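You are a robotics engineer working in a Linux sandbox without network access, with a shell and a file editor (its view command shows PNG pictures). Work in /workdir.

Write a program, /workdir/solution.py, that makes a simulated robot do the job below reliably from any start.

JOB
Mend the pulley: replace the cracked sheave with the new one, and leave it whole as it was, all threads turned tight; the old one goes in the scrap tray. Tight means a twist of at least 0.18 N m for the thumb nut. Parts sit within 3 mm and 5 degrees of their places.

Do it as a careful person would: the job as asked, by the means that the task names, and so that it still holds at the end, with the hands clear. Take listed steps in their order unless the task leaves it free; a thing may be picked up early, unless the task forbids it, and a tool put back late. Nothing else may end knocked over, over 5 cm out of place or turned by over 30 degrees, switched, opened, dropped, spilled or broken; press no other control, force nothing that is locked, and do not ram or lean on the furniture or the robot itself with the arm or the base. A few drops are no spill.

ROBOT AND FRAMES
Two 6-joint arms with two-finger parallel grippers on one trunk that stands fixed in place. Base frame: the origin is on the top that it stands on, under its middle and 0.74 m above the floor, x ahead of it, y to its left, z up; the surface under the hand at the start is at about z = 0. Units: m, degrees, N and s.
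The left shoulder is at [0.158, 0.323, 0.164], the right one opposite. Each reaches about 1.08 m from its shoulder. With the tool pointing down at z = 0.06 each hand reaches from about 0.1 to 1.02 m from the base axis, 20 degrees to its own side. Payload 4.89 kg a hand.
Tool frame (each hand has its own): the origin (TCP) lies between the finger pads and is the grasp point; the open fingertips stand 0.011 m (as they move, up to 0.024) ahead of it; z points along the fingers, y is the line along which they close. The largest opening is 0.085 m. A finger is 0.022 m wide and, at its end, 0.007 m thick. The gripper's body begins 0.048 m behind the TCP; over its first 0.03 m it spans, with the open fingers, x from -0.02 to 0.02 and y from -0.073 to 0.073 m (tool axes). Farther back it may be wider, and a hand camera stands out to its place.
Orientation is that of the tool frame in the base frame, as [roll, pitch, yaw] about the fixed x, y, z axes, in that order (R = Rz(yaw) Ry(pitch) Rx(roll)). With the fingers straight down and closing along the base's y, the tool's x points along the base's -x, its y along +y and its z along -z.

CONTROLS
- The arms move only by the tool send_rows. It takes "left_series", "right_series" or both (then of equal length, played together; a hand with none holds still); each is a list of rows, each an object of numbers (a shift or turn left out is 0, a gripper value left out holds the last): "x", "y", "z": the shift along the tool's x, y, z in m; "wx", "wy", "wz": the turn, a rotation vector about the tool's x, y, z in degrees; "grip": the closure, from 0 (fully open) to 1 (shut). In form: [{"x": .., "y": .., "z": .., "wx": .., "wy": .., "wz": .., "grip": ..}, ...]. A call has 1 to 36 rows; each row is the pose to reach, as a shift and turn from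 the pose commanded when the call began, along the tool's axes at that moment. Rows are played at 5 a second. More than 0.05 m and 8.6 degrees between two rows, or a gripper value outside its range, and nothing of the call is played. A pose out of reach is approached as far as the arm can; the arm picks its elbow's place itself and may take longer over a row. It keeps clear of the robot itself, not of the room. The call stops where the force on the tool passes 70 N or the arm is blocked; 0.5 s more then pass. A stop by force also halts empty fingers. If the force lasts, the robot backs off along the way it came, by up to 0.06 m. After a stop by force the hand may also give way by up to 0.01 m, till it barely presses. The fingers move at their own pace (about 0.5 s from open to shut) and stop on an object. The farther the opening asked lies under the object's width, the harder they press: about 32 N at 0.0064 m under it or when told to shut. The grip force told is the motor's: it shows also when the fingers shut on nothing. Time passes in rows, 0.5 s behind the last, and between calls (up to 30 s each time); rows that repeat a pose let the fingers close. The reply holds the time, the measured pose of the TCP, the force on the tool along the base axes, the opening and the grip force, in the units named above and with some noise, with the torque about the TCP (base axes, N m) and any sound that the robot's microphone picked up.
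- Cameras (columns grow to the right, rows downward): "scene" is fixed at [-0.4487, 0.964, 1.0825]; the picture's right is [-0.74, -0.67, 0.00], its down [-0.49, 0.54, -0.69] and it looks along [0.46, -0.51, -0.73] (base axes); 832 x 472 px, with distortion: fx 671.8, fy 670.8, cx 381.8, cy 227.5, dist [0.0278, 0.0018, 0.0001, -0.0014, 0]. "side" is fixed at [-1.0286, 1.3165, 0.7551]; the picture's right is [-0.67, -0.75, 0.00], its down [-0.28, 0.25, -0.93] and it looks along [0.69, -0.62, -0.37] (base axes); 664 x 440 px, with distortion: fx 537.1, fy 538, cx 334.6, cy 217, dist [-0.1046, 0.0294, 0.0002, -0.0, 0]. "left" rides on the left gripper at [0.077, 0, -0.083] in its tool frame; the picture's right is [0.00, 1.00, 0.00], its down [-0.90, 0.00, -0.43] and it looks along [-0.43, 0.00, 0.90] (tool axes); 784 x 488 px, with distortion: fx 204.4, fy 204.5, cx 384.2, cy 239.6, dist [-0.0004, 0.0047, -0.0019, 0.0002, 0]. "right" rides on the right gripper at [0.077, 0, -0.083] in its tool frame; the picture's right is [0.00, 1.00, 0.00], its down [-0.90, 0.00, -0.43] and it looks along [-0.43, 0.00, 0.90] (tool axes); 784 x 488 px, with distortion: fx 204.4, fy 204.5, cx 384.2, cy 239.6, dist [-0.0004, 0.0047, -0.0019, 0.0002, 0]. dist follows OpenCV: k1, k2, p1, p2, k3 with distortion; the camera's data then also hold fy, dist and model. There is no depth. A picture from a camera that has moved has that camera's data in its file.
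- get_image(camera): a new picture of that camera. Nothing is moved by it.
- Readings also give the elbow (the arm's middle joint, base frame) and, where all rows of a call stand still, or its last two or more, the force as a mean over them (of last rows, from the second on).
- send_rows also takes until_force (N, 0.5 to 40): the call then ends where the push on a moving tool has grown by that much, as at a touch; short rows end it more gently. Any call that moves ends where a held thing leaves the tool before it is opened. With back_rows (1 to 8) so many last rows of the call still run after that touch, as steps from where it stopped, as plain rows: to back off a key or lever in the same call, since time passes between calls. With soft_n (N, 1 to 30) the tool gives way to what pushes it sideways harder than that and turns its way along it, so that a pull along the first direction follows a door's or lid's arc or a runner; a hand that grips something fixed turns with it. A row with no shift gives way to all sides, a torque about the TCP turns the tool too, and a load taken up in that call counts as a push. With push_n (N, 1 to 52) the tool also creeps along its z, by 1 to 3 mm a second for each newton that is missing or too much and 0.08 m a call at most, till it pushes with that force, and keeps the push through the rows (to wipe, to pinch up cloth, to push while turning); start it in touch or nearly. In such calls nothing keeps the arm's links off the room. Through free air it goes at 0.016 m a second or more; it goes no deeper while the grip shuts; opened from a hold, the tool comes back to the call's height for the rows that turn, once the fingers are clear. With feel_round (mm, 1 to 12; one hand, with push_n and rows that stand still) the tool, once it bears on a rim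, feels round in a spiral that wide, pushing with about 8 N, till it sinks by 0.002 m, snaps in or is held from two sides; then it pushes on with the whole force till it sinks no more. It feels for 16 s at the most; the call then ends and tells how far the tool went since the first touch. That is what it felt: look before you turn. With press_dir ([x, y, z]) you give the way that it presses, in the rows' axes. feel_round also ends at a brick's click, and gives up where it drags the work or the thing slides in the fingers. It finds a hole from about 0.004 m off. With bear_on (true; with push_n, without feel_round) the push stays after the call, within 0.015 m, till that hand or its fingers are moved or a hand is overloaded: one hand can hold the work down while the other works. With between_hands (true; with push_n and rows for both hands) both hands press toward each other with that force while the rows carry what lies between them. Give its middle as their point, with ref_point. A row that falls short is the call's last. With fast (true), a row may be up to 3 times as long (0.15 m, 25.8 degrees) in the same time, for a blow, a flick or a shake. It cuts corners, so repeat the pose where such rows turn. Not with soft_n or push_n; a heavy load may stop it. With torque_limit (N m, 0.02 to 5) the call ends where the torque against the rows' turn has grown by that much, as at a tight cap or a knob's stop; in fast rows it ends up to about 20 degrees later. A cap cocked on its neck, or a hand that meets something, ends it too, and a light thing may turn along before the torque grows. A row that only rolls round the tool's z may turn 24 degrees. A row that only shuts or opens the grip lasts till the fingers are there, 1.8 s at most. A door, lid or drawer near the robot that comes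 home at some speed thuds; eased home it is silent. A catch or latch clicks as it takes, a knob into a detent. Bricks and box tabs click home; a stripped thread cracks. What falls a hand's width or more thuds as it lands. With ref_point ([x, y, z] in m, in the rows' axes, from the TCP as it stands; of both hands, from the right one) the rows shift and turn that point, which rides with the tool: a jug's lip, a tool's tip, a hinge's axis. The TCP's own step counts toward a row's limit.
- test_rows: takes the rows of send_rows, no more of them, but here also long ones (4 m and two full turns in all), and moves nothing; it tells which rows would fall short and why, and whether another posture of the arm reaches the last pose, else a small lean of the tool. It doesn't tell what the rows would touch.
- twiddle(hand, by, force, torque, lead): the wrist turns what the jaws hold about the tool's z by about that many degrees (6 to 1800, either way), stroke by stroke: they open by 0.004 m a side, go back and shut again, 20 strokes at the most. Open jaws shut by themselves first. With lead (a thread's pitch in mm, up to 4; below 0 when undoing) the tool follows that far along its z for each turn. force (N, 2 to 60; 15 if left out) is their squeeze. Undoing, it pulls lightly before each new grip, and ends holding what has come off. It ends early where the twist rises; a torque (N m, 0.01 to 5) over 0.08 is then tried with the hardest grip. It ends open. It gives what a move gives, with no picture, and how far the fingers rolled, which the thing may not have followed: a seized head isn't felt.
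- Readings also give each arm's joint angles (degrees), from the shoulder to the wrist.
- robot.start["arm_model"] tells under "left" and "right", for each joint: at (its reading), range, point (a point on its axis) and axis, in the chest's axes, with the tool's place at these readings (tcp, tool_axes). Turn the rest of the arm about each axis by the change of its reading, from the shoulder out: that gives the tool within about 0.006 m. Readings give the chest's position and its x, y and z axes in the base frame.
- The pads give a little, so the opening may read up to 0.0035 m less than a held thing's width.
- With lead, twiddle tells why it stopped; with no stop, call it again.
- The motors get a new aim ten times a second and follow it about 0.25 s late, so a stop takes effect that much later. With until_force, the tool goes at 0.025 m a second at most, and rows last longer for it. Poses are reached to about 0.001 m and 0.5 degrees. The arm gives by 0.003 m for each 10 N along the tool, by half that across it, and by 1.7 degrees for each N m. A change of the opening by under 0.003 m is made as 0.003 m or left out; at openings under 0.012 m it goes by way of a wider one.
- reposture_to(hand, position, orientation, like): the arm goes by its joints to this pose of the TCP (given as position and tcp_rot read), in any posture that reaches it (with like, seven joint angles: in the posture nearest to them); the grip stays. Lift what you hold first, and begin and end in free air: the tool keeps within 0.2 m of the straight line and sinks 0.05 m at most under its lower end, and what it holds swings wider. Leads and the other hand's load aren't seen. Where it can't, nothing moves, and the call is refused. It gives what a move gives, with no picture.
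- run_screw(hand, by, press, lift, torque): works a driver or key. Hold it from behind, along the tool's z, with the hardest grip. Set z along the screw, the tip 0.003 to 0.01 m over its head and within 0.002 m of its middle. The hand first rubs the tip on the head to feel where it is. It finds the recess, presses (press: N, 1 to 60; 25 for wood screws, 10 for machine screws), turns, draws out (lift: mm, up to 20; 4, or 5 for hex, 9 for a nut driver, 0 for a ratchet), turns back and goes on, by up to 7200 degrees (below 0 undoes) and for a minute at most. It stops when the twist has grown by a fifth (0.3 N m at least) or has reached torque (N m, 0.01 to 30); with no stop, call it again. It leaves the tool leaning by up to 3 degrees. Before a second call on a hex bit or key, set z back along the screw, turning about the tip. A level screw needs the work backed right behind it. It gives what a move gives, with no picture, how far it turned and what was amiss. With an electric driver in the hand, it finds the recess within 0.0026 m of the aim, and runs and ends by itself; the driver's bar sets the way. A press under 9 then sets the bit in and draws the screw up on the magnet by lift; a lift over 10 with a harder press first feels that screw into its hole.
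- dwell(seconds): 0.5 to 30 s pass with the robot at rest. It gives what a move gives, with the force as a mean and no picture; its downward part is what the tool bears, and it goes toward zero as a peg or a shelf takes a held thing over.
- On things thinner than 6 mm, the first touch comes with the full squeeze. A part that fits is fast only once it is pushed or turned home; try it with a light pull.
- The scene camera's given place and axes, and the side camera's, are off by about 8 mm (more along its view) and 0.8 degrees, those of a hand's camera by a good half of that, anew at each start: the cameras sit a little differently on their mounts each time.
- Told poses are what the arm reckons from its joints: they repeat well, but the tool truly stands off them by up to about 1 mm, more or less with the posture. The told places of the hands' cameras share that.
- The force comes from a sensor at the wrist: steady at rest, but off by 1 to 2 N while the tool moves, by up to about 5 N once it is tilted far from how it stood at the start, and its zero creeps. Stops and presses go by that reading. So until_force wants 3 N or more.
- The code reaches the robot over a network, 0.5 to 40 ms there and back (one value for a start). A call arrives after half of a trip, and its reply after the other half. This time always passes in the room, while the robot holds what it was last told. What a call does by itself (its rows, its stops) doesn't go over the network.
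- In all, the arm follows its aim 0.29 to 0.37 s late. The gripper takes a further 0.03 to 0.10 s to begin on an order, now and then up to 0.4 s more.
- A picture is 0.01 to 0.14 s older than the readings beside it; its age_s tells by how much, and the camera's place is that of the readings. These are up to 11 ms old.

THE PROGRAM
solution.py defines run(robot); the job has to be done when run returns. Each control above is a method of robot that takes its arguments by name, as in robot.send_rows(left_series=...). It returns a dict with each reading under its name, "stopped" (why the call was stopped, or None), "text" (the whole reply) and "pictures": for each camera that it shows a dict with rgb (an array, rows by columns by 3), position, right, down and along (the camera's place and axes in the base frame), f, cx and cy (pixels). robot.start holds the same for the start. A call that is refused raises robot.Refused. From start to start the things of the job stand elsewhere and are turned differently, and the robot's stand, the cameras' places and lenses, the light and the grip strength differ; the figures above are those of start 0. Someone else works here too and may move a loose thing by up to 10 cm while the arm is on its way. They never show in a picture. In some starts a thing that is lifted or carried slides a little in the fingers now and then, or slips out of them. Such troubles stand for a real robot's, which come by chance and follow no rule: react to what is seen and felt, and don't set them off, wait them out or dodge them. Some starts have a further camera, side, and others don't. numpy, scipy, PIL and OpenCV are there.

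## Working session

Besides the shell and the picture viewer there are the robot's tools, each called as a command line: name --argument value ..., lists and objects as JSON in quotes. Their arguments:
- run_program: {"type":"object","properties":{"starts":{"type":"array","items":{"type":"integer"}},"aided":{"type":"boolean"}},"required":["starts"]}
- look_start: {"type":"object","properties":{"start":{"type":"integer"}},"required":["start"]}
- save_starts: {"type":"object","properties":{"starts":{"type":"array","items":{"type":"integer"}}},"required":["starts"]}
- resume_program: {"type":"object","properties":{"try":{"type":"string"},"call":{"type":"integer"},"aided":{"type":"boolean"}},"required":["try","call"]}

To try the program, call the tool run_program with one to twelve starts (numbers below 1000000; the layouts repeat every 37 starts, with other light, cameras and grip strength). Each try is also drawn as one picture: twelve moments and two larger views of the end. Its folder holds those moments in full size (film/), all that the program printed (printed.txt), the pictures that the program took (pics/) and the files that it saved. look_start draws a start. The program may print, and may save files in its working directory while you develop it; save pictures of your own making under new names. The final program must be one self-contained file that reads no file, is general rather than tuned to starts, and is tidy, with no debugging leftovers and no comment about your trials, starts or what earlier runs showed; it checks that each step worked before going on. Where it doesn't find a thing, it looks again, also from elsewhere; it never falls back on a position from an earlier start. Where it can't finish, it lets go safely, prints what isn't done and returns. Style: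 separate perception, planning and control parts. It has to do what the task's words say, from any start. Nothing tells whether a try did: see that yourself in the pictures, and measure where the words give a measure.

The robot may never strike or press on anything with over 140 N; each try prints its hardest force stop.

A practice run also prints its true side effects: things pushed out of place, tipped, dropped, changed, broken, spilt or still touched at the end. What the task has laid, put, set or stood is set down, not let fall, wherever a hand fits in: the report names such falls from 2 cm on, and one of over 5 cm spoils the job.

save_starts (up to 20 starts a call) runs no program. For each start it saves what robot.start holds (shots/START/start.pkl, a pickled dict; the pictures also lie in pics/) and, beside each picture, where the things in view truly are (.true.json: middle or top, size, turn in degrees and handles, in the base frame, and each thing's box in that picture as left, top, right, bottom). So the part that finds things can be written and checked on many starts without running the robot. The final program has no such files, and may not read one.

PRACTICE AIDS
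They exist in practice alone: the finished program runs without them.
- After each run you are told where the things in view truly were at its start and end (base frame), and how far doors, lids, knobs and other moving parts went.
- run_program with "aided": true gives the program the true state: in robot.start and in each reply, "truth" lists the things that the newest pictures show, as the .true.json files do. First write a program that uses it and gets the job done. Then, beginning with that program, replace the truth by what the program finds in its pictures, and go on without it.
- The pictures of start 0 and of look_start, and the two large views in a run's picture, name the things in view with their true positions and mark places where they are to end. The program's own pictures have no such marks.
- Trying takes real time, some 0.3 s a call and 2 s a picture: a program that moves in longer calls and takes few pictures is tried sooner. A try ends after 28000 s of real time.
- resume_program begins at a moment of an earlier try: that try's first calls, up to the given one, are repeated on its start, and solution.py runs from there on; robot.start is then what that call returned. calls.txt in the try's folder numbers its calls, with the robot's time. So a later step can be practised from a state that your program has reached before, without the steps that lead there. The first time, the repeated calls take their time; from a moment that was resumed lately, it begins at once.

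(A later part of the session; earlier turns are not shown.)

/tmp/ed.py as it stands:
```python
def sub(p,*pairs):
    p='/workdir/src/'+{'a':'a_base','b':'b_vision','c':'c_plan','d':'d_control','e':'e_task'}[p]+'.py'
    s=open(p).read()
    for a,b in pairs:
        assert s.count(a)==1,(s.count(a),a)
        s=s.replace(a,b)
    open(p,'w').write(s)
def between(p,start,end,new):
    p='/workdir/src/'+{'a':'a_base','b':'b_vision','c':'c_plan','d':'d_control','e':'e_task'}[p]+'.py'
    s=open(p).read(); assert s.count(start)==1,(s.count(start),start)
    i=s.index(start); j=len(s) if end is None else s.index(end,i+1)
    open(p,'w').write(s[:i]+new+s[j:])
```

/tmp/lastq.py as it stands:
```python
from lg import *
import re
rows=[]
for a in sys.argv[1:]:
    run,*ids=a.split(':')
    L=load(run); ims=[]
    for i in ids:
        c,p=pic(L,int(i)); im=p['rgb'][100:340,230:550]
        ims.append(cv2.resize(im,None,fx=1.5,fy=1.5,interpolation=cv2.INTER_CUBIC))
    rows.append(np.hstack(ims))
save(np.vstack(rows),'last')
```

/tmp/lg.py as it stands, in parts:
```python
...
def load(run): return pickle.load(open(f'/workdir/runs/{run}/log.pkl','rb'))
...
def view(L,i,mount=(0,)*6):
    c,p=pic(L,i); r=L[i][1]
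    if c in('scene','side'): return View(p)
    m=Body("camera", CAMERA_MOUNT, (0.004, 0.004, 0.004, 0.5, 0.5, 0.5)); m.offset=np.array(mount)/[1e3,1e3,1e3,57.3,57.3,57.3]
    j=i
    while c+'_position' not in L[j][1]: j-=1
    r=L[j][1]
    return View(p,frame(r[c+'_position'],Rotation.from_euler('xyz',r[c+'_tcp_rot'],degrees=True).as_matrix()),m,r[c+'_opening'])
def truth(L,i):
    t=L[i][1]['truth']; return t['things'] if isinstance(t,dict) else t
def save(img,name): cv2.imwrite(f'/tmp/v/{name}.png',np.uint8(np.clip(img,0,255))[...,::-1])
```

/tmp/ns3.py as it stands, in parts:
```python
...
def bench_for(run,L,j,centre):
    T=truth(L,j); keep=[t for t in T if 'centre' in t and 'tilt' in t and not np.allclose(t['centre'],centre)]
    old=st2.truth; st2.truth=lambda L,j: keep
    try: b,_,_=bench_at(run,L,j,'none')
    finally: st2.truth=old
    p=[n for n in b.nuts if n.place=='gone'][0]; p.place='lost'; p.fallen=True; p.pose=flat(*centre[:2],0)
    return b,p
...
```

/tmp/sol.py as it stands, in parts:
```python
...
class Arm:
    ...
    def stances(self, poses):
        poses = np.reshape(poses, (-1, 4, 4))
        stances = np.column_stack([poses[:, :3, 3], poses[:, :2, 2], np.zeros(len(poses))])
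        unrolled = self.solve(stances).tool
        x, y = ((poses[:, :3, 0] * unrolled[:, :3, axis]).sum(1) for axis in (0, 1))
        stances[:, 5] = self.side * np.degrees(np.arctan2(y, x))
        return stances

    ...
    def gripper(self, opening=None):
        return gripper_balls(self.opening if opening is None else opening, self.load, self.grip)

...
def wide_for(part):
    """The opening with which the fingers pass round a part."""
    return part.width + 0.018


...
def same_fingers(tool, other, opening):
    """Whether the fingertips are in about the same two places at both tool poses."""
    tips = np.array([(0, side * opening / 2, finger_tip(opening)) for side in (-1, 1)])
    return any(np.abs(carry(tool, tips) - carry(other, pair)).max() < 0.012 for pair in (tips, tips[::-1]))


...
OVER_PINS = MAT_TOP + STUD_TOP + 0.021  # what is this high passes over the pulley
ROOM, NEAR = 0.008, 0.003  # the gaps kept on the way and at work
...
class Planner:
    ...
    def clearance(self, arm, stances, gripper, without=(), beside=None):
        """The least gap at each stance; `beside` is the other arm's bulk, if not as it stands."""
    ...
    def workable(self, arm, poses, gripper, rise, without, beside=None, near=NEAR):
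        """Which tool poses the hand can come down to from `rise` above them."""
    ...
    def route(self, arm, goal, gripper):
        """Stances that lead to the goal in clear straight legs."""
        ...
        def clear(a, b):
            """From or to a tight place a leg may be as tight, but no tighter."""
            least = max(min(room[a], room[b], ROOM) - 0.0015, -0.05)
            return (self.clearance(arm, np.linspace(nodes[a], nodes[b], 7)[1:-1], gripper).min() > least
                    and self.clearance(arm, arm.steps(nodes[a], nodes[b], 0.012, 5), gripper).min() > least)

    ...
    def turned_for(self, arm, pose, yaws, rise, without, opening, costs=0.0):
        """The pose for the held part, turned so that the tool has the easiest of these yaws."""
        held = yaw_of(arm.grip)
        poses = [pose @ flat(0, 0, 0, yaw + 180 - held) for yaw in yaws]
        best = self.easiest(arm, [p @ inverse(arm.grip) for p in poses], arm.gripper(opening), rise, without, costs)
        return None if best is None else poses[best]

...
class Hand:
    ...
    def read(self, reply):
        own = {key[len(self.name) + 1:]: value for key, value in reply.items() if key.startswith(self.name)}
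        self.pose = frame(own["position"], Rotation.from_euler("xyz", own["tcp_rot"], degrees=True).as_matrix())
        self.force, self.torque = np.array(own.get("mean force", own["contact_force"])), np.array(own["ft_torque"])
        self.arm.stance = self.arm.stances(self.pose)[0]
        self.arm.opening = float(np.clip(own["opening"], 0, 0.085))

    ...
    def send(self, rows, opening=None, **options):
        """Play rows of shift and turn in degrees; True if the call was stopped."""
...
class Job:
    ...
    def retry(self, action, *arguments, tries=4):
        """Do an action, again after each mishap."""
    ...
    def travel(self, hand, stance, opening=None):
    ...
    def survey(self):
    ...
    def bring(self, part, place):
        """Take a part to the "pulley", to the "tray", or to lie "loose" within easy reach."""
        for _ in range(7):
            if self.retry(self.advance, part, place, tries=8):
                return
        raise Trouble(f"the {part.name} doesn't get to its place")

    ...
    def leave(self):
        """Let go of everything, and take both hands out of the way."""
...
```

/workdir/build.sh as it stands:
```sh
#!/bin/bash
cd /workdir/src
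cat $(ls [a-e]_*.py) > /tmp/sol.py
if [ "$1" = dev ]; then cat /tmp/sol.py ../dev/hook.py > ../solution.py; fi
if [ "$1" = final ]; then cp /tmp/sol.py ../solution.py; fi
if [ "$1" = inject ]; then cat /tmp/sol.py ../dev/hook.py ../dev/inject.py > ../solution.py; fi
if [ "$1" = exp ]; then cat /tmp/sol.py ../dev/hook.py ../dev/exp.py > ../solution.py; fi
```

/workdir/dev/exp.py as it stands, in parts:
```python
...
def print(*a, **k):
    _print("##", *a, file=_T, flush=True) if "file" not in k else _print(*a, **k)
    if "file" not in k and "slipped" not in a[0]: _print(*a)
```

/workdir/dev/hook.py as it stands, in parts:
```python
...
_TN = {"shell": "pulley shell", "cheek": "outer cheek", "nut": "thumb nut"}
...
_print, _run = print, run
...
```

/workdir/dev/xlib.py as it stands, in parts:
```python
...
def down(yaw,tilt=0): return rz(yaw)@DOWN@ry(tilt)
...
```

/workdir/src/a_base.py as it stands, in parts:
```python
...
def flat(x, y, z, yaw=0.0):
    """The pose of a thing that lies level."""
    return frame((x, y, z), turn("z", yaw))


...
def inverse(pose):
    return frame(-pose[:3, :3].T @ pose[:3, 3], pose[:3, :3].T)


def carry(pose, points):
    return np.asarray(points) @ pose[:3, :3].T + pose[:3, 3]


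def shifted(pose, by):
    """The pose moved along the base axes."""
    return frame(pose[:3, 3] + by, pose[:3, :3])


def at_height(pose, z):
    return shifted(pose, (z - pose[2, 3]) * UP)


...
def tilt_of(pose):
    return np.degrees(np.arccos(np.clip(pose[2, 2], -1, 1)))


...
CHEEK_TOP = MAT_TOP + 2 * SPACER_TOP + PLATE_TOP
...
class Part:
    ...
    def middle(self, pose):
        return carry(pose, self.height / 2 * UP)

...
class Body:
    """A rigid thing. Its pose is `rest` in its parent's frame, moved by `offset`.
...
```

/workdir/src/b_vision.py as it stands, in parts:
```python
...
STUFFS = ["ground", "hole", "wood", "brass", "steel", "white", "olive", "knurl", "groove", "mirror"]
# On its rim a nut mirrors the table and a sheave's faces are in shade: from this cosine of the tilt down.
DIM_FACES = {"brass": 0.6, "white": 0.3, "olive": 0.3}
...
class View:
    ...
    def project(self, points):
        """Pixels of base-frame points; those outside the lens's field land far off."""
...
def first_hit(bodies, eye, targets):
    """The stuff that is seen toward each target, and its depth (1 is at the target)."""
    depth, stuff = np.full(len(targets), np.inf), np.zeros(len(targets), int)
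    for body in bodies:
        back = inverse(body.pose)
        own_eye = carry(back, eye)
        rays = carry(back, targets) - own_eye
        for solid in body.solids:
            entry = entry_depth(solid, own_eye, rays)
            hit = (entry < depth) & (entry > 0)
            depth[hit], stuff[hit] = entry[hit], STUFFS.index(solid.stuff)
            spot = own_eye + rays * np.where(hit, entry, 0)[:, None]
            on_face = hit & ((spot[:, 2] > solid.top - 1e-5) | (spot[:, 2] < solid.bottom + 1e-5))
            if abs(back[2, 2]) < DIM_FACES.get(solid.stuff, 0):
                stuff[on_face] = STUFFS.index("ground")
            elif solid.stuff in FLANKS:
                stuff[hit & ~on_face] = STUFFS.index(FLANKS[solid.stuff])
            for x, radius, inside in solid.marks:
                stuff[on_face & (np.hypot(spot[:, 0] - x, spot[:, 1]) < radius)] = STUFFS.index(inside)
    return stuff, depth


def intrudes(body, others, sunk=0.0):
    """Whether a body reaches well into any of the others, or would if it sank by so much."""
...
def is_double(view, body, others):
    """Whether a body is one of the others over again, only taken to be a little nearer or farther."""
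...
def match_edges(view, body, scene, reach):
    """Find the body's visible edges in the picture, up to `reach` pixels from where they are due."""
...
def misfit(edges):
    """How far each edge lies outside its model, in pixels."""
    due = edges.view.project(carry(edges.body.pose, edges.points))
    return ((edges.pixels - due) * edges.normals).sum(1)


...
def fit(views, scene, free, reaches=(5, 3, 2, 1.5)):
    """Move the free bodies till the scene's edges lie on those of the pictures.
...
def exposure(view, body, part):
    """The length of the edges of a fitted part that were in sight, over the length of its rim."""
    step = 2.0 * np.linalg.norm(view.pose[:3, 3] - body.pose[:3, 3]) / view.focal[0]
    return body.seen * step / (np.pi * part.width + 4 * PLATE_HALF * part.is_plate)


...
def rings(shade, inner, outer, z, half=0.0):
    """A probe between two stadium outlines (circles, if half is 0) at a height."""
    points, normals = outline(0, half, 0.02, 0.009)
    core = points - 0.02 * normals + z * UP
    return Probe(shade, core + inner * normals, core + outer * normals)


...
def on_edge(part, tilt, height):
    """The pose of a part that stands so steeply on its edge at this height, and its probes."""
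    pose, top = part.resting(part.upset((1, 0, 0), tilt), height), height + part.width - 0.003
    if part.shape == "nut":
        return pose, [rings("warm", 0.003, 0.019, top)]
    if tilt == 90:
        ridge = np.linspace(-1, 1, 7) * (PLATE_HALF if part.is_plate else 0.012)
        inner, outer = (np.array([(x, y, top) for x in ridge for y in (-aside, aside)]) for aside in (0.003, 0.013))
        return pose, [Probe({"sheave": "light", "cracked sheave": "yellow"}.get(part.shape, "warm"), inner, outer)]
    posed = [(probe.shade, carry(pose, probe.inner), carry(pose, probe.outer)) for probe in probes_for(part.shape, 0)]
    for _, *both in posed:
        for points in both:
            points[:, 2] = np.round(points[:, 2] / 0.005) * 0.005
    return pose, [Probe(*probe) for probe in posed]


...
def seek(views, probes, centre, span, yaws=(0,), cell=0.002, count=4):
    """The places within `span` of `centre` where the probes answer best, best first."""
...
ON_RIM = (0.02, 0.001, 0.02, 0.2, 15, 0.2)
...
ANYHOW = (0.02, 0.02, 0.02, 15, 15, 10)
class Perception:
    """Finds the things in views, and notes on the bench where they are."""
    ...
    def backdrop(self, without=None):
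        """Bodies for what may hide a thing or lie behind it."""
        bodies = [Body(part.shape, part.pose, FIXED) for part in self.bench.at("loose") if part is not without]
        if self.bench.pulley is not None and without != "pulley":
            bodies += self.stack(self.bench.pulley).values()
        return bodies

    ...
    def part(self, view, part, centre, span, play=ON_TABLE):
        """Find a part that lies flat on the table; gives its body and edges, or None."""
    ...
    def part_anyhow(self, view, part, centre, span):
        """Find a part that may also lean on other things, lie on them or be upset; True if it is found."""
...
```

```bash
cd /tmp; cat > e32.py <<'EOF'
from ed import *
between('c','''            stances = arm.stances(starts)
            gaps = self.clearance(arm, stances, gripper, ["shroud"], beside)''','''    def turned_for(''','''            gaps = self.clearance(arm, arm.stances(starts), gripper, ["shroud"], beside)
            free = [starts[index] for index in np.argsort(-np.minimum(gaps, NEAR), kind="stable")[:np.sum(gaps > 0)]]
            free = [start for start in free if not any(same_fingers(start, bump, 0.0) for bump in part.bumps)]
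            for step in np.linspace(shift, 0, 8):
                way = [shifted(start, step) for start in free]
                if way:
                    free = list(itertools.compress(free, self.workable(
                        arm, way, gripper, OVER_PINS, [*swept, "shroud"], beside, 0.0)))
            if free:
                return free[0], shift
        return None

''')
EOF
python3 e32.py; cd /workdir; ./build.sh; sed -n '/^def shades/,/^def on_edge/p;/    def taken/,/    def room/p;/    def sightings/,/    def part(/p' src/b_vision.py; grep "PIC" runs/032_start23/trace.txt | sed -n '/^10[0-9]/,/^16[0-9]/p' | cut -d' ' -f1 | tr '\n' ' '; grep -n "##" runs/032_start23/trace.txt | cut -c1-70;  cd /tmp; python3 lastq.py 032_start23:120:127:129 032_start7:357:363:383
```

```text
def shades(view):
    """Measures of each pixel, scaled so that a clear edge is a step of one or more."""
    red, green, blue = np.moveaxis(cv2.GaussianBlur(view.image, (0, 0), 0.7), 2, 0)
    total, light = red + green + blue + 40, np.log(green + blue + 20) / 0.22
    return {"warm": np.clip(np.minimum(red - blue, 3.5 * (green - blue)) / total, 0, 0.3) / 0.13,
            "red": np.clip((red + blue - 2 * green) / total, 0, 0.4) / 0.2,
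            "yellow": np.clip((2 * green - red - blue) / total, 0, 0.05) / 0.035,
            "light": light, "dark": -light}


def rings(shade, inner, outer, z, half=0.0):
    """A probe between two stadium outlines (circles, if half is 0) at a height."""
    points, normals = outline(0, half, 0.02, 0.009)
    core = points - 0.02 * normals + z * UP
    return Probe(shade, core + inner * normals, core + outer * normals)


def border(shade, corners, gap, sides=range(4)):
    """A probe across the sides of a flat four-sided figure."""
    corners = np.array(corners, float)
    inner, outer = [], []
    for i in sides:
        a, b, c = (corners[(i + k) % 4] for k in range(3))
        inward = gap * (c - b) / np.linalg.norm(c - b)
        points = np.linspace(a, b, 14)[1:-1]
        inner.append(points + inward)
        outer.append(points - inward)
    return Probe(shade, np.vstack(inner), np.vstack(outer))


def oblong(half, z):
    return [(sx * half[0], sy * half[1], z) for sx, sy in ((-1, -1), (-1, 1), (1, 1), (1, -1))]


def probes_for(shape, z):
    """The probes for a part whose underside is at height z."""
    top = z + SHAPES[shape][0].top
    if shape in PLATES:
        probe = rings("warm", PLATE_RADIUS - 0.004, PLATE_RADIUS + 0.004, top, PLATE_HALF)
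        off_sheave = np.abs(probe.inner[:, 0]) > 0.015
        return [Probe("warm", probe.inner[off_sheave], probe.outer[off_sheave])]
    if shape == "nut":
        return [rings("warm", 0.009, 0.018, top), rings("warm", 0.009, 0.022, top), rings("light", 0.008, 0, top)]
    if shape == "sheave":
        return [rings("warm", 0.008, 0.015, top), rings("warm", 0.008, 0.021, top),
                rings("light", 0.021, 0.031, top), rings("light", 0.016, 0.002, top)]
    return [rings("light", 0.008, 0.015, top), rings("yellow", 0.014, 0.036, top), rings("yellow", 0.021, 0.032, top)]


def on_edge(part, tilt, height):
    def taken(self, sighting, without):
        """Whether something else is known to lie at that place."""
        others = [part.pose for part in self.bench.at("loose", "tray") if part is not without]
        if without != "pulley" and self.bench.pulley is not None:
            others += [self.bench.pulley @ part.seat for part in self.bench.at("pulley")] + [self.bench.pulley]
        return any(apart(pose, flat(sighting.x, sighting.y, 0)) < 0.015 for pose in others)

    def room(self, views):
    def sightings(self, view, part, centre, span, height=MAT_TOP):
        """Likely places of a part that lies at this height."""
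        known = 90.0 if part.pose is None else yaw_of(part.pose)
        yaws = known + np.arange(-90, 90, 5) if part.is_plate else (known,)
        found = seek([view], probes_for(part.shape, height), centre, span, yaws, count=6)
        return [s for s in found if s.score > 0.35 and (height > MAT_TOP or not self.taken(s, part))]

    def part(self, view, part, centre, span, play=ON_TABLE):
101 104 106 108 110 112 114 116 118 120 122 125 127 129 131 144 146 148 150 152 154 156 159 161 44:## Mishap: the new sheave slipped from the fingers.
90:## Mishap: the first thumb nut slipped from the fingers.
109:## Mishap: the fingers didn't shut on the first thumb nut.
123:## Mishap: the first thumb nut slipped from the fingers.
224:## Mishap: the fingers didn't shut on the first thumb nut.
298:## Mishap: the views of the left camera disagree.
315:## Mishap: the views of the left camera disagree.
316:## Stopped: the views of the left camera disagree. Not done: take 
```

View /tmp/v/last.png

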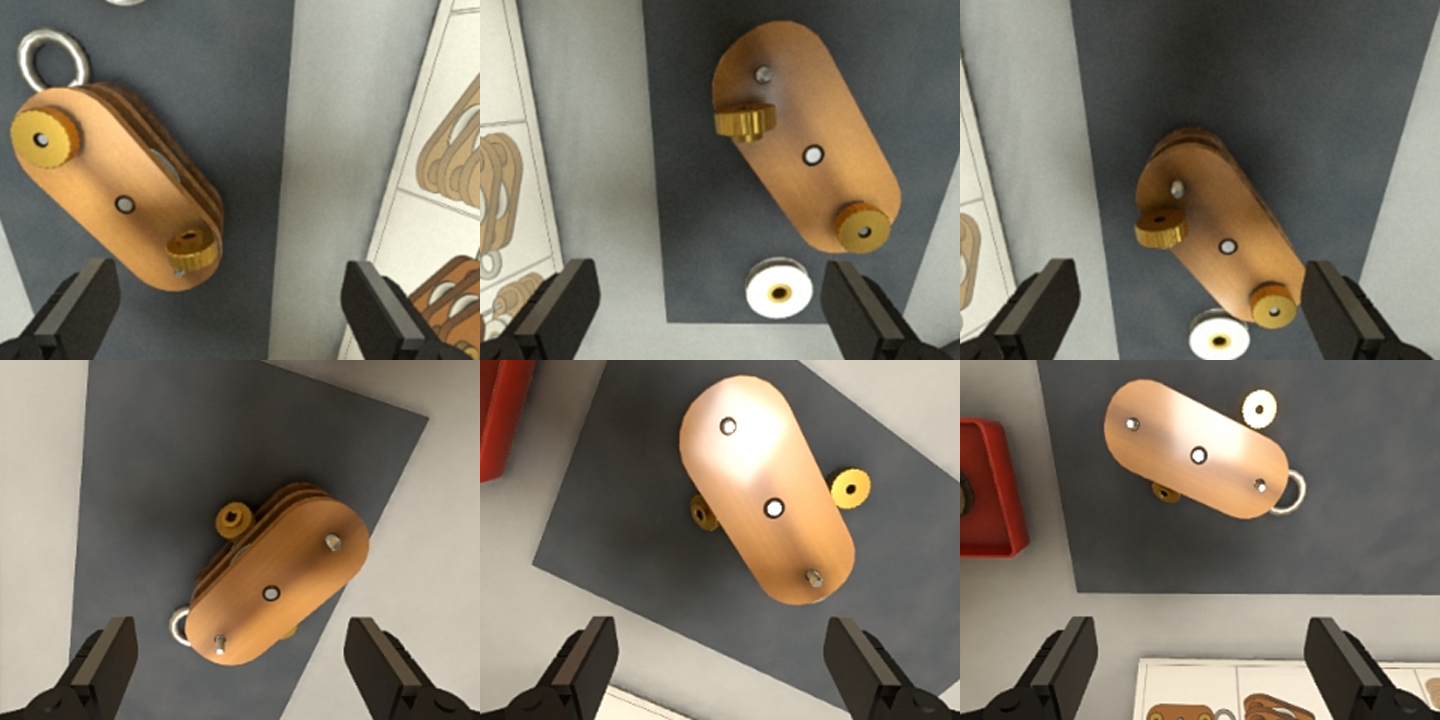

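```bash
cd /tmp; cat > e33.py <<'EOF'
from ed import *
sub('b',
("""        return [rings("warm", 0.009, 0.018, top), rings("warm", 0.009, 0.022, top), rings("light", 0.008, 0, top)]
""","""        brass = "warm" if z < CHEEK_TOP else "yellow"
        return [rings(brass, 0.009, 0.018, top), rings(brass, 0.009, 0.022, top), rings("light", 0.008, 0, top)]
"""),
("""        return pose, [rings("warm", 0.003, 0.019, top)]
""","""        return pose, [rings("warm" if height < CHEEK_TOP else "yellow", 0.003, 0.019, top)]
"""))
EOF
python3 e33.py; cd /workdir; ./build.sh; cd /tmp; cat > ns8.py <<'EOF'
from ns3 import *
import re,time
def nutcases(run):
    n=0
    for line in open(f'/workdir/runs/{run}/trace.txt'):
        m=re.match(r'(\d+) ',line)
        if m: n=int(m.group(1)); cam=line.split()[2] if ' PIC ' in line else None
        m=re.match(r'\s+ANYHOW (\w+) thumb nut (True|False) \w+ \[(.*?)\] tilt (\d+)',line)
        if m and cam=='right': yield n,m.group(2),np.array(m.group(3).split(),float),int(m.group(4))
def cal(run):
    return np.array(re.findall(r'calibrate True \[([^\]]*)\]',open(f'/workdir/runs/{run}/trace.txt').read())[0].split(),float)
def odd(t): return t['name']=='thumb nut' and 'centre' in t and (3<t['tilt']<177 or t['centre'][2]>0.012 and (t['tilt']>90 or abs(t['centre'][2]-0.0663)>0.0012 or 'loose' in t))
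if __name__=='__main__':
  for run in sys.argv[2:]:
    L=load(run); res=[]
    for j,was,m,tilt in nutcases(run):
        ts=[t for t in truth(L,j) if odd(t)]
        if not ts or len(res)>=int(sys.argv[1]): continue
        t=ts[0]; c=np.array(t['centre']); b,p=bench_for(run,L,j,c); v=view(L,j,cal(run)); t0=time.time()
        ok=Perception(b).part_anyhow(v,p,c[:2],0.12)
        res.append('%d t%d z%d: %s -> %s'%(j,t['tilt'],c[2]*1e3,'%d/%.0f'%(tilt,1e3*np.linalg.norm(m-c)) if was=='True' else '-','%d/%.0f'%(tilt_of(p.pose),1e3*np.linalg.norm(p.middle(p.pose)-c)) if ok else '-'))
    if res: print(run,' | '.join(res),'%.1fs'%(time.time()-t0),flush=True)
EOF
time (OMP_NUM_THREADS=1 python3 ns8.py 14 032_start23 & OMP_NUM_THREADS=1 python3 ns8.py 14 032_start7; wait)
```

```text
032_start7 287 t157 z14: 180/4 -> 179/5 | 289 t157 z14: 21/1 -> 153/3 | 291 t157 z14: 19/2 -> 154/2 | 338 t90 z16: 90/0 -> 90/0 | 357 t132 z17: 47/4 -> 134/1 | 359 t132 z17: - -> 34/3 | 363 t132 z17: 180/8 -> 179/8 | 372 t136 z16: 180/6 -> 179/7 | 372 t136 z16: - -> 179/7 | 383 t142 z16: 90/2 -> 145/4 | 383 t142 z16: - -> 145/4 | 385 t142 z16: 50/3 -> 145/1 | 387 t142 z16: 40/7 -> 145/3 | 395 t157 z14: 26/4 -> 155/1 4.5s
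032_start23 91 t90 z73: - -> - | 93 t90 z73: - -> - | 95 t90 z73: - -> - | 97 t90 z73: - -> 90/63 | 99 t90 z73: - -> - | 106 t90 z73: - -> - | 108 t90 z73: 90/68 -> - | 110 t90 z73: - -> - | 112 t90 z73: - -> - | 114 t90 z73: - -> - | 116 t90 z73: - -> - | 118 t90 z73: - -> - | 120 t90 z73: - -> - | 127 t90 z73: - -> - 4.9s
real	1m7.250s
user	2m4.149s
sys	0m0.422s
```

```bash
cd /tmp; cat > ns9.py <<'EOF'
from ns8 import *
run='032_start23'; L=load(run); ims=[]
for j in (91,93,97,108,112,120,127,129):
    t=[t for t in truth(L,j) if odd(t)][0]; c=np.array(t['centre']); b,p=bench_for(run,L,j,c); v=view(L,j,cal(run)); e=Perception(b); others=e.backdrop(p)
    pose,probes=on_edge(p,90,CHEEK_TOP)
    S=seek([v],probes,c[:2],0.12,(0,),count=5)
    out=[]
    for yaw in range(0,360,30):
        g=flat(0,0,0,yaw)@pose; g=shifted(g,c-p.middle(g))
        body=Body('nut',g,ON_RIM); fit([v],[body]+others,[body],(10,7,5,3,2,1.5))
        out.append((round(body.support,2),round(exposure(v,body,p),2),yaw,round(1e3*np.linalg.norm(p.middle(body.pose)-c)),intrudes(body,others,0.014),intrudes(body,others),is_double(v,body,others),body))
    out.sort(key=lambda o:-o[0])
    print(j,[(round(s.score,2),round(1e3*np.hypot(s.x-c[0],s.y-c[1]))) for s in S],[tuple(float(x) for x in o[:-1]) for o in out[:2]])
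    px=v.project(c[None])[0]; im=cv2.resize(cv2.getRectSubPix(v.image,(60,60),tuple(map(float,px))),None,fx=6,fy=6,interpolation=cv2.INTER_CUBIC)
    ed=match_edges(v,out[0][-1],[out[0][-1]]+others,1.5); due=v.project(carry(ed.body.pose,ed.points)); good=(np.abs(misfit(ed))<0.9)&(ed.weights>0.1)
    for q,gd in zip(due,good): cv2.circle(im,tuple(np.int32((q-px+30)*6)),2,(0,255,0) if gd else (255,0,0),-1)
    ims.append(im)
save(np.vstack([np.hstack(ims[:4]),np.hstack(ims[4:])]),'last'); print([(q.name,q.place) for q in b.parts],t)
EOF
python3 ns9.py
```

```text
91 [(0.99, 2), (0.97, 84), (0.72, 69), (0.41, 37), (0.33, 60)] [(0.52, 1.54, 30.0, 1.0, 1.0, 0.0, 0.0), (0.52, 1.56, 330.0, 1.0, 1.0, 0.0, 0.0)]
93 [(1.0, 4), (0.97, 100), (0.63, 70), (0.43, 34), (0.41, 46)] [(0.3, 1.47, 90.0, 7.0, 1.0, 0.0, 0.0), (0.3, 1.64, 180.0, 4.0, 1.0, 0.0, 0.0)]
97 [(1.0, 2), (0.97, 103), (0.93, 82), (0.28, 120), (0.23, 68)] [(0.53, 1.57, 330.0, 0.0, 1.0, 0.0, 0.0), (0.49, 1.68, 0.0, 0.0, 1.0, 0.0, 0.0)]
108 [(0.99, 72), (0.96, 3), (0.8, 69), (0.39, 83), (0.37, 51)] [(0.55, 1.31, 0.0, 1.0, 1.0, 0.0, 0.0), (0.55, 1.31, 330.0, 1.0, 1.0, 0.0, 0.0)]
112 [(0.99, 6), (0.98, 112), (0.69, 68), (0.41, 40), (0.25, 53)] [(0.29, 1.5, 180.0, 3.0, 1.0, 0.0, 0.0), (0.28, 1.44, 90.0, 7.0, 1.0, 0.0, 0.0)]
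120 [(0.99, 6), (0.94, 75), (0.85, 119), (0.34, 48), (0.29, 165)] [(0.39, 1.45, 180.0, 4.0, 1.0, 0.0, 0.0), (0.36, 1.91, 0.0, 1.0, 1.0, 0.0, 0.0)]
127 [(0.99, 2), (0.95, 86), (0.82, 73), (0.41, 35), (0.33, 55)] [(0.45, 1.56, 0.0, 1.0, 1.0, 0.0, 0.0), (0.43, 1.56, 30.0, 1.0, 1.0, 0.0, 0.0)]
129 [(0.98, 72), (0.98, 3), (0.83, 68), (0.39, 85), (0.38, 51)] [(0.54, 1.32, 330.0, 1.0, 1.0, 0.0, 0.0), (0.52, 1.28, 30.0, 1.0, 1.0, 0.0, 0.0)]
[('lower sheave', 'pulley'), ('middle plate', 'pulley'), ('upper sheave', 'pulley'), ('outer cheek', 'pulley'), ('new sheave', 'loose'), ('first thumb nut', 'lost'), ('second thumb nut', 'pulley')] {'name': 'thumb nut', 'centre': [0.317, 0.153, 0.073], 'size': [0.026, 0.026, 0.013], 'yaw': 7.0, 'tilt': 90, 'foot_top_z': [0.054, 0.091]}
```

View /tmp/v/last.png

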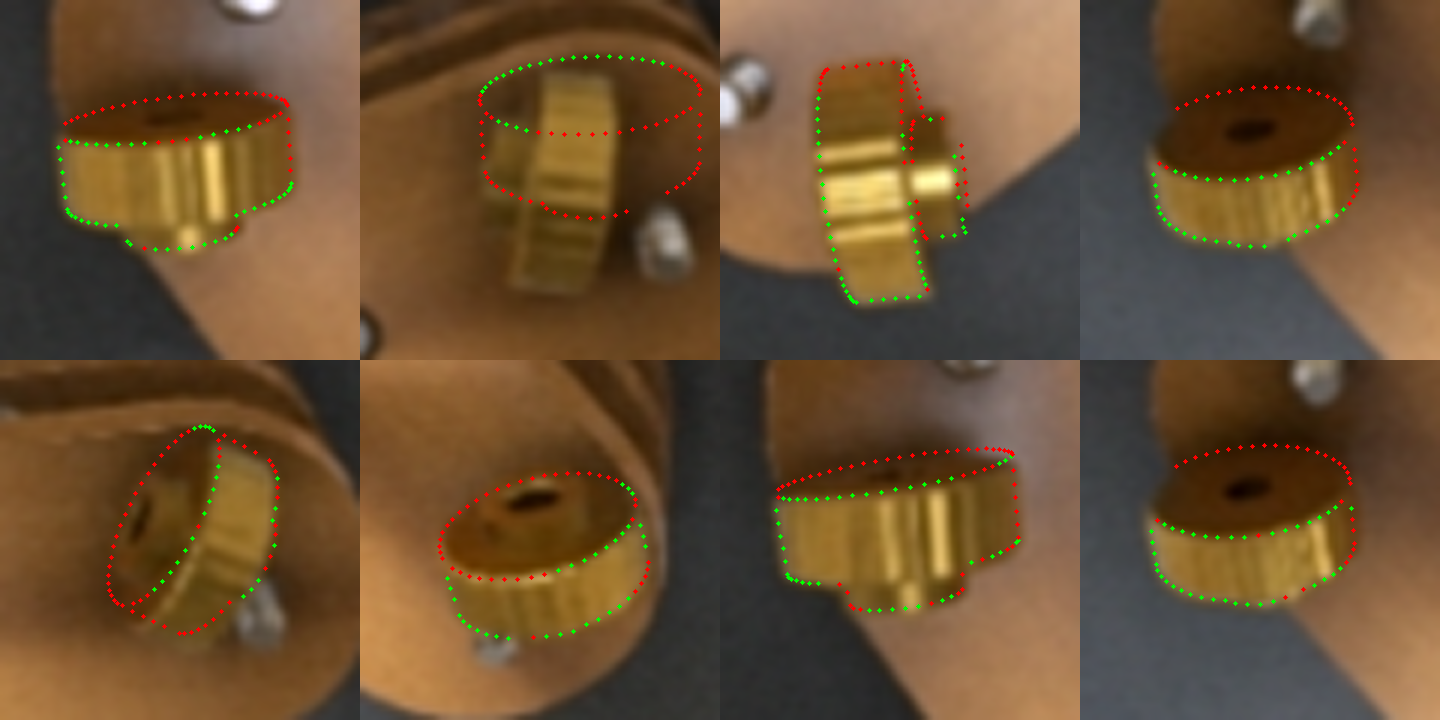

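```bash
cd /tmp; cat > e34.py <<'EOF'
from ed import *
sub('b',
("""                stuff[on_face] = STUFFS.index("ground")
""","""                stuff[on_face] = STUFFS.index("wood" if body.pose[2, 3] > CHEEK_TOP else "ground")
"""),
("# On its rim a nut mirrors the table and a sheave's faces are in shade: from this cosine of the tilt down.",
 "# On its rim a nut mirrors what it stands on, and a sheave's faces are in shade: from this cosine of the tilt down."))
EOF
python3 e34.py; cd /workdir; ./build.sh; cd /tmp; python3 ns9.py | cut -c1-200 | head -8; OMP_NUM_THREADS=1 python3 ns8.py 14 032_start23
```

```text
91 [(0.99, 2), (0.97, 84), (0.72, 69), (0.41, 37), (0.33, 60)] [(0.75, 1.28, 0.0, 0.0, 1.0, 0.0, 0.0), (0.74, 1.27, 330.0, 0.0, 1.0, 0.0, 0.0)]
93 [(1.0, 4), (0.97, 100), (0.63, 70), (0.43, 34), (0.41, 46)] [(0.18, 1.07, 30.0, 1.0, 1.0, 0.0, 0.0), (0.17, 1.22, 0.0, 1.0, 1.0, 0.0, 0.0)]
97 [(1.0, 2), (0.97, 103), (0.93, 82), (0.28, 120), (0.23, 68)] [(0.39, 1.35, 330.0, 0.0, 1.0, 0.0, 0.0), (0.38, 1.39, 0.0, 0.0, 1.0, 0.0, 0.0)]
108 [(0.99, 72), (0.96, 3), (0.8, 69), (0.39, 83), (0.37, 51)] [(0.74, 1.37, 60.0, 1.0, 1.0, 0.0, 0.0), (0.73, 1.43, 0.0, 0.0, 1.0, 0.0, 0.0)]
112 [(0.99, 6), (0.98, 112), (0.69, 68), (0.41, 40), (0.25, 53)] [(0.42, 1.69, 0.0, 1.0, 1.0, 0.0, 0.0), (0.37, 1.65, 30.0, 1.0, 1.0, 0.0, 0.0)]
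120 [(0.99, 6), (0.94, 75), (0.85, 119), (0.34, 48), (0.29, 165)] [(0.51, 1.63, 0.0, 1.0, 1.0, 0.0, 0.0), (0.45, 1.65, 30.0, 1.0, 1.0, 0.0, 0.0)]
127 [(0.99, 2), (0.95, 86), (0.82, 73), (0.41, 35), (0.33, 55)] [(0.65, 1.04, 330.0, 0.0, 1.0, 0.0, 0.0), (0.63, 1.04, 0.0, 0.0, 1.0, 0.0, 0.0)]
129 [(0.98, 72), (0.98, 3), (0.83, 68), (0.39, 85), (0.38, 51)] [(0.73, 1.39, 0.0, 1.0, 1.0, 0.0, 0.0), (0.71, 1.43, 30.0, 1.0, 1.0, 0.0, 0.0)]
032_start23 91 t90 z73: - -> 89/1 | 93 t90 z73: - -> - | 95 t90 z73: - -> 89/0 | 97 t90 z73: - -> 90/63 | 99 t90 z73: - -> - | 106 t90 z73: - -> 89/1 | 108 t90 z73: 90/68 -> 90/0 | 110 t90 z73: - -> - | 112 t90 z73: - -> - | 114 t90 z73: - -> - | 116 t90 z73: - -> - | 118 t90 z73: - -> - | 120 t90 z73: - -> - | 127 t90 z73: - -> - 5.0s
```

```bash
cd /workdir; cp dev/exp.py dev/exp_plates.py; cat > dev/exp.py <<'EOF'


# ---- dev experiment: drop nuts and recover them ----
import random as _random
_R = _random.Random(int(abs(time.time()) * 1000) % 100000)
def _true(part):
    c = [t for t in _TRUTH[0] if t["name"] == _TN.get(part.shape, part.shape)]
    return min(c, key=lambda t: np.linalg.norm(np.array(t["centre"][:2]) - part.pose[:2, 3])) if c else {}
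def _throw(job, part):
    hand, b = job.right, job.bench
    job.take(part)
    for _ in range(3000):
        r = _R.uniform(.002, .012) if _R.random() < .35 else _R.uniform(.012, .05)
        pose = at_height(b.pulley @ part.seat @ flat(0, 0, 0, _R.uniform(0, 360)) @ flat(r, 0, 0, _R.uniform(0, 360)), _R.uniform(.086, .097))
        st = hand.arm.stances(pose @ inverse(hand.arm.grip))
        if job.planner.clearance(hand.arm, st, hand.arm.gripper(wide_for(part)))[0] > NEAR and job.planner.route(hand.arm, st[0], hand.arm.gripper()) is not None: break
    else: _print("no throw"); return
    job.travel(hand, st[0])
    hand.send(np.zeros((1, 6)), 0.038)
def _exp(robot):
    job = Job(robot); b = job.bench
    _take, _shove, log = job.take, job.shove, []
    def take(part):
        _take(part); log.append("T%d/%d" % (tilt_of(part.pose), _true(part).get("tilt", -1)))
    def shove(part):
        log.append("S%d/%d" % (tilt_of(part.pose), _true(part).get("tilt", -1))); _shove(part)
    job.take, job.shove = take, shove
    def trial(part):
        try:
            job.retry(_throw, job, part, tries=1)
        except Trouble: pass
        log.clear(); n = _N[0]; _MIS.clear()
        try:
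            job.bring(part, "loose"); ok = "ok"
            job.retry(job.reach_for, part)
            if part.askew: ok = "LATE"; job.bring(part, "loose")
        except Trouble as t: ok = "FAIL " + str(t)
        t = _true(part)
        _print(n, _N[0] - n, *log, "".join(_MIS), ok, "" if t.get("tilt") == 0 else "TILT %s" % t.get("tilt"))
        return ok[:4] != "FAIL"
    job.survey()
    all(trial(nut) for nut in b.nuts for _ in range(3))
    job.leave()
_run = _exp; _MIS = []
_p0 = print
def print(*a, **k):
    _print("##", *a, file=_T, flush=True) if "file" not in k else _print(*a, **k)
    if "file" not in k:
        _MIS.append(next((c for w, c in (("slipped", "s"), ("met some", "b"), ("isn't where", "w"), ("didn't shut", "e"), ("free way", "n"), ("to stand", "d")) if w in a[0]), "?"))
EOF
./build.sh; python3 /tmp/mock.py 3 9 | cut -c1-100; ./build.sh exp
```

```text
3 ok calls 344 rows 2148 pics 34 cpu 7 | r:new(35) 9, r:fir 8, r:sec 10, r:out 15, r:upp 14, r:mid 2
9 ok calls 331 rows 2062 pics 33 cpu 6 | r:fir 8, r:sec 8, r:out 14, r:upp 10, r:mid 19 
```

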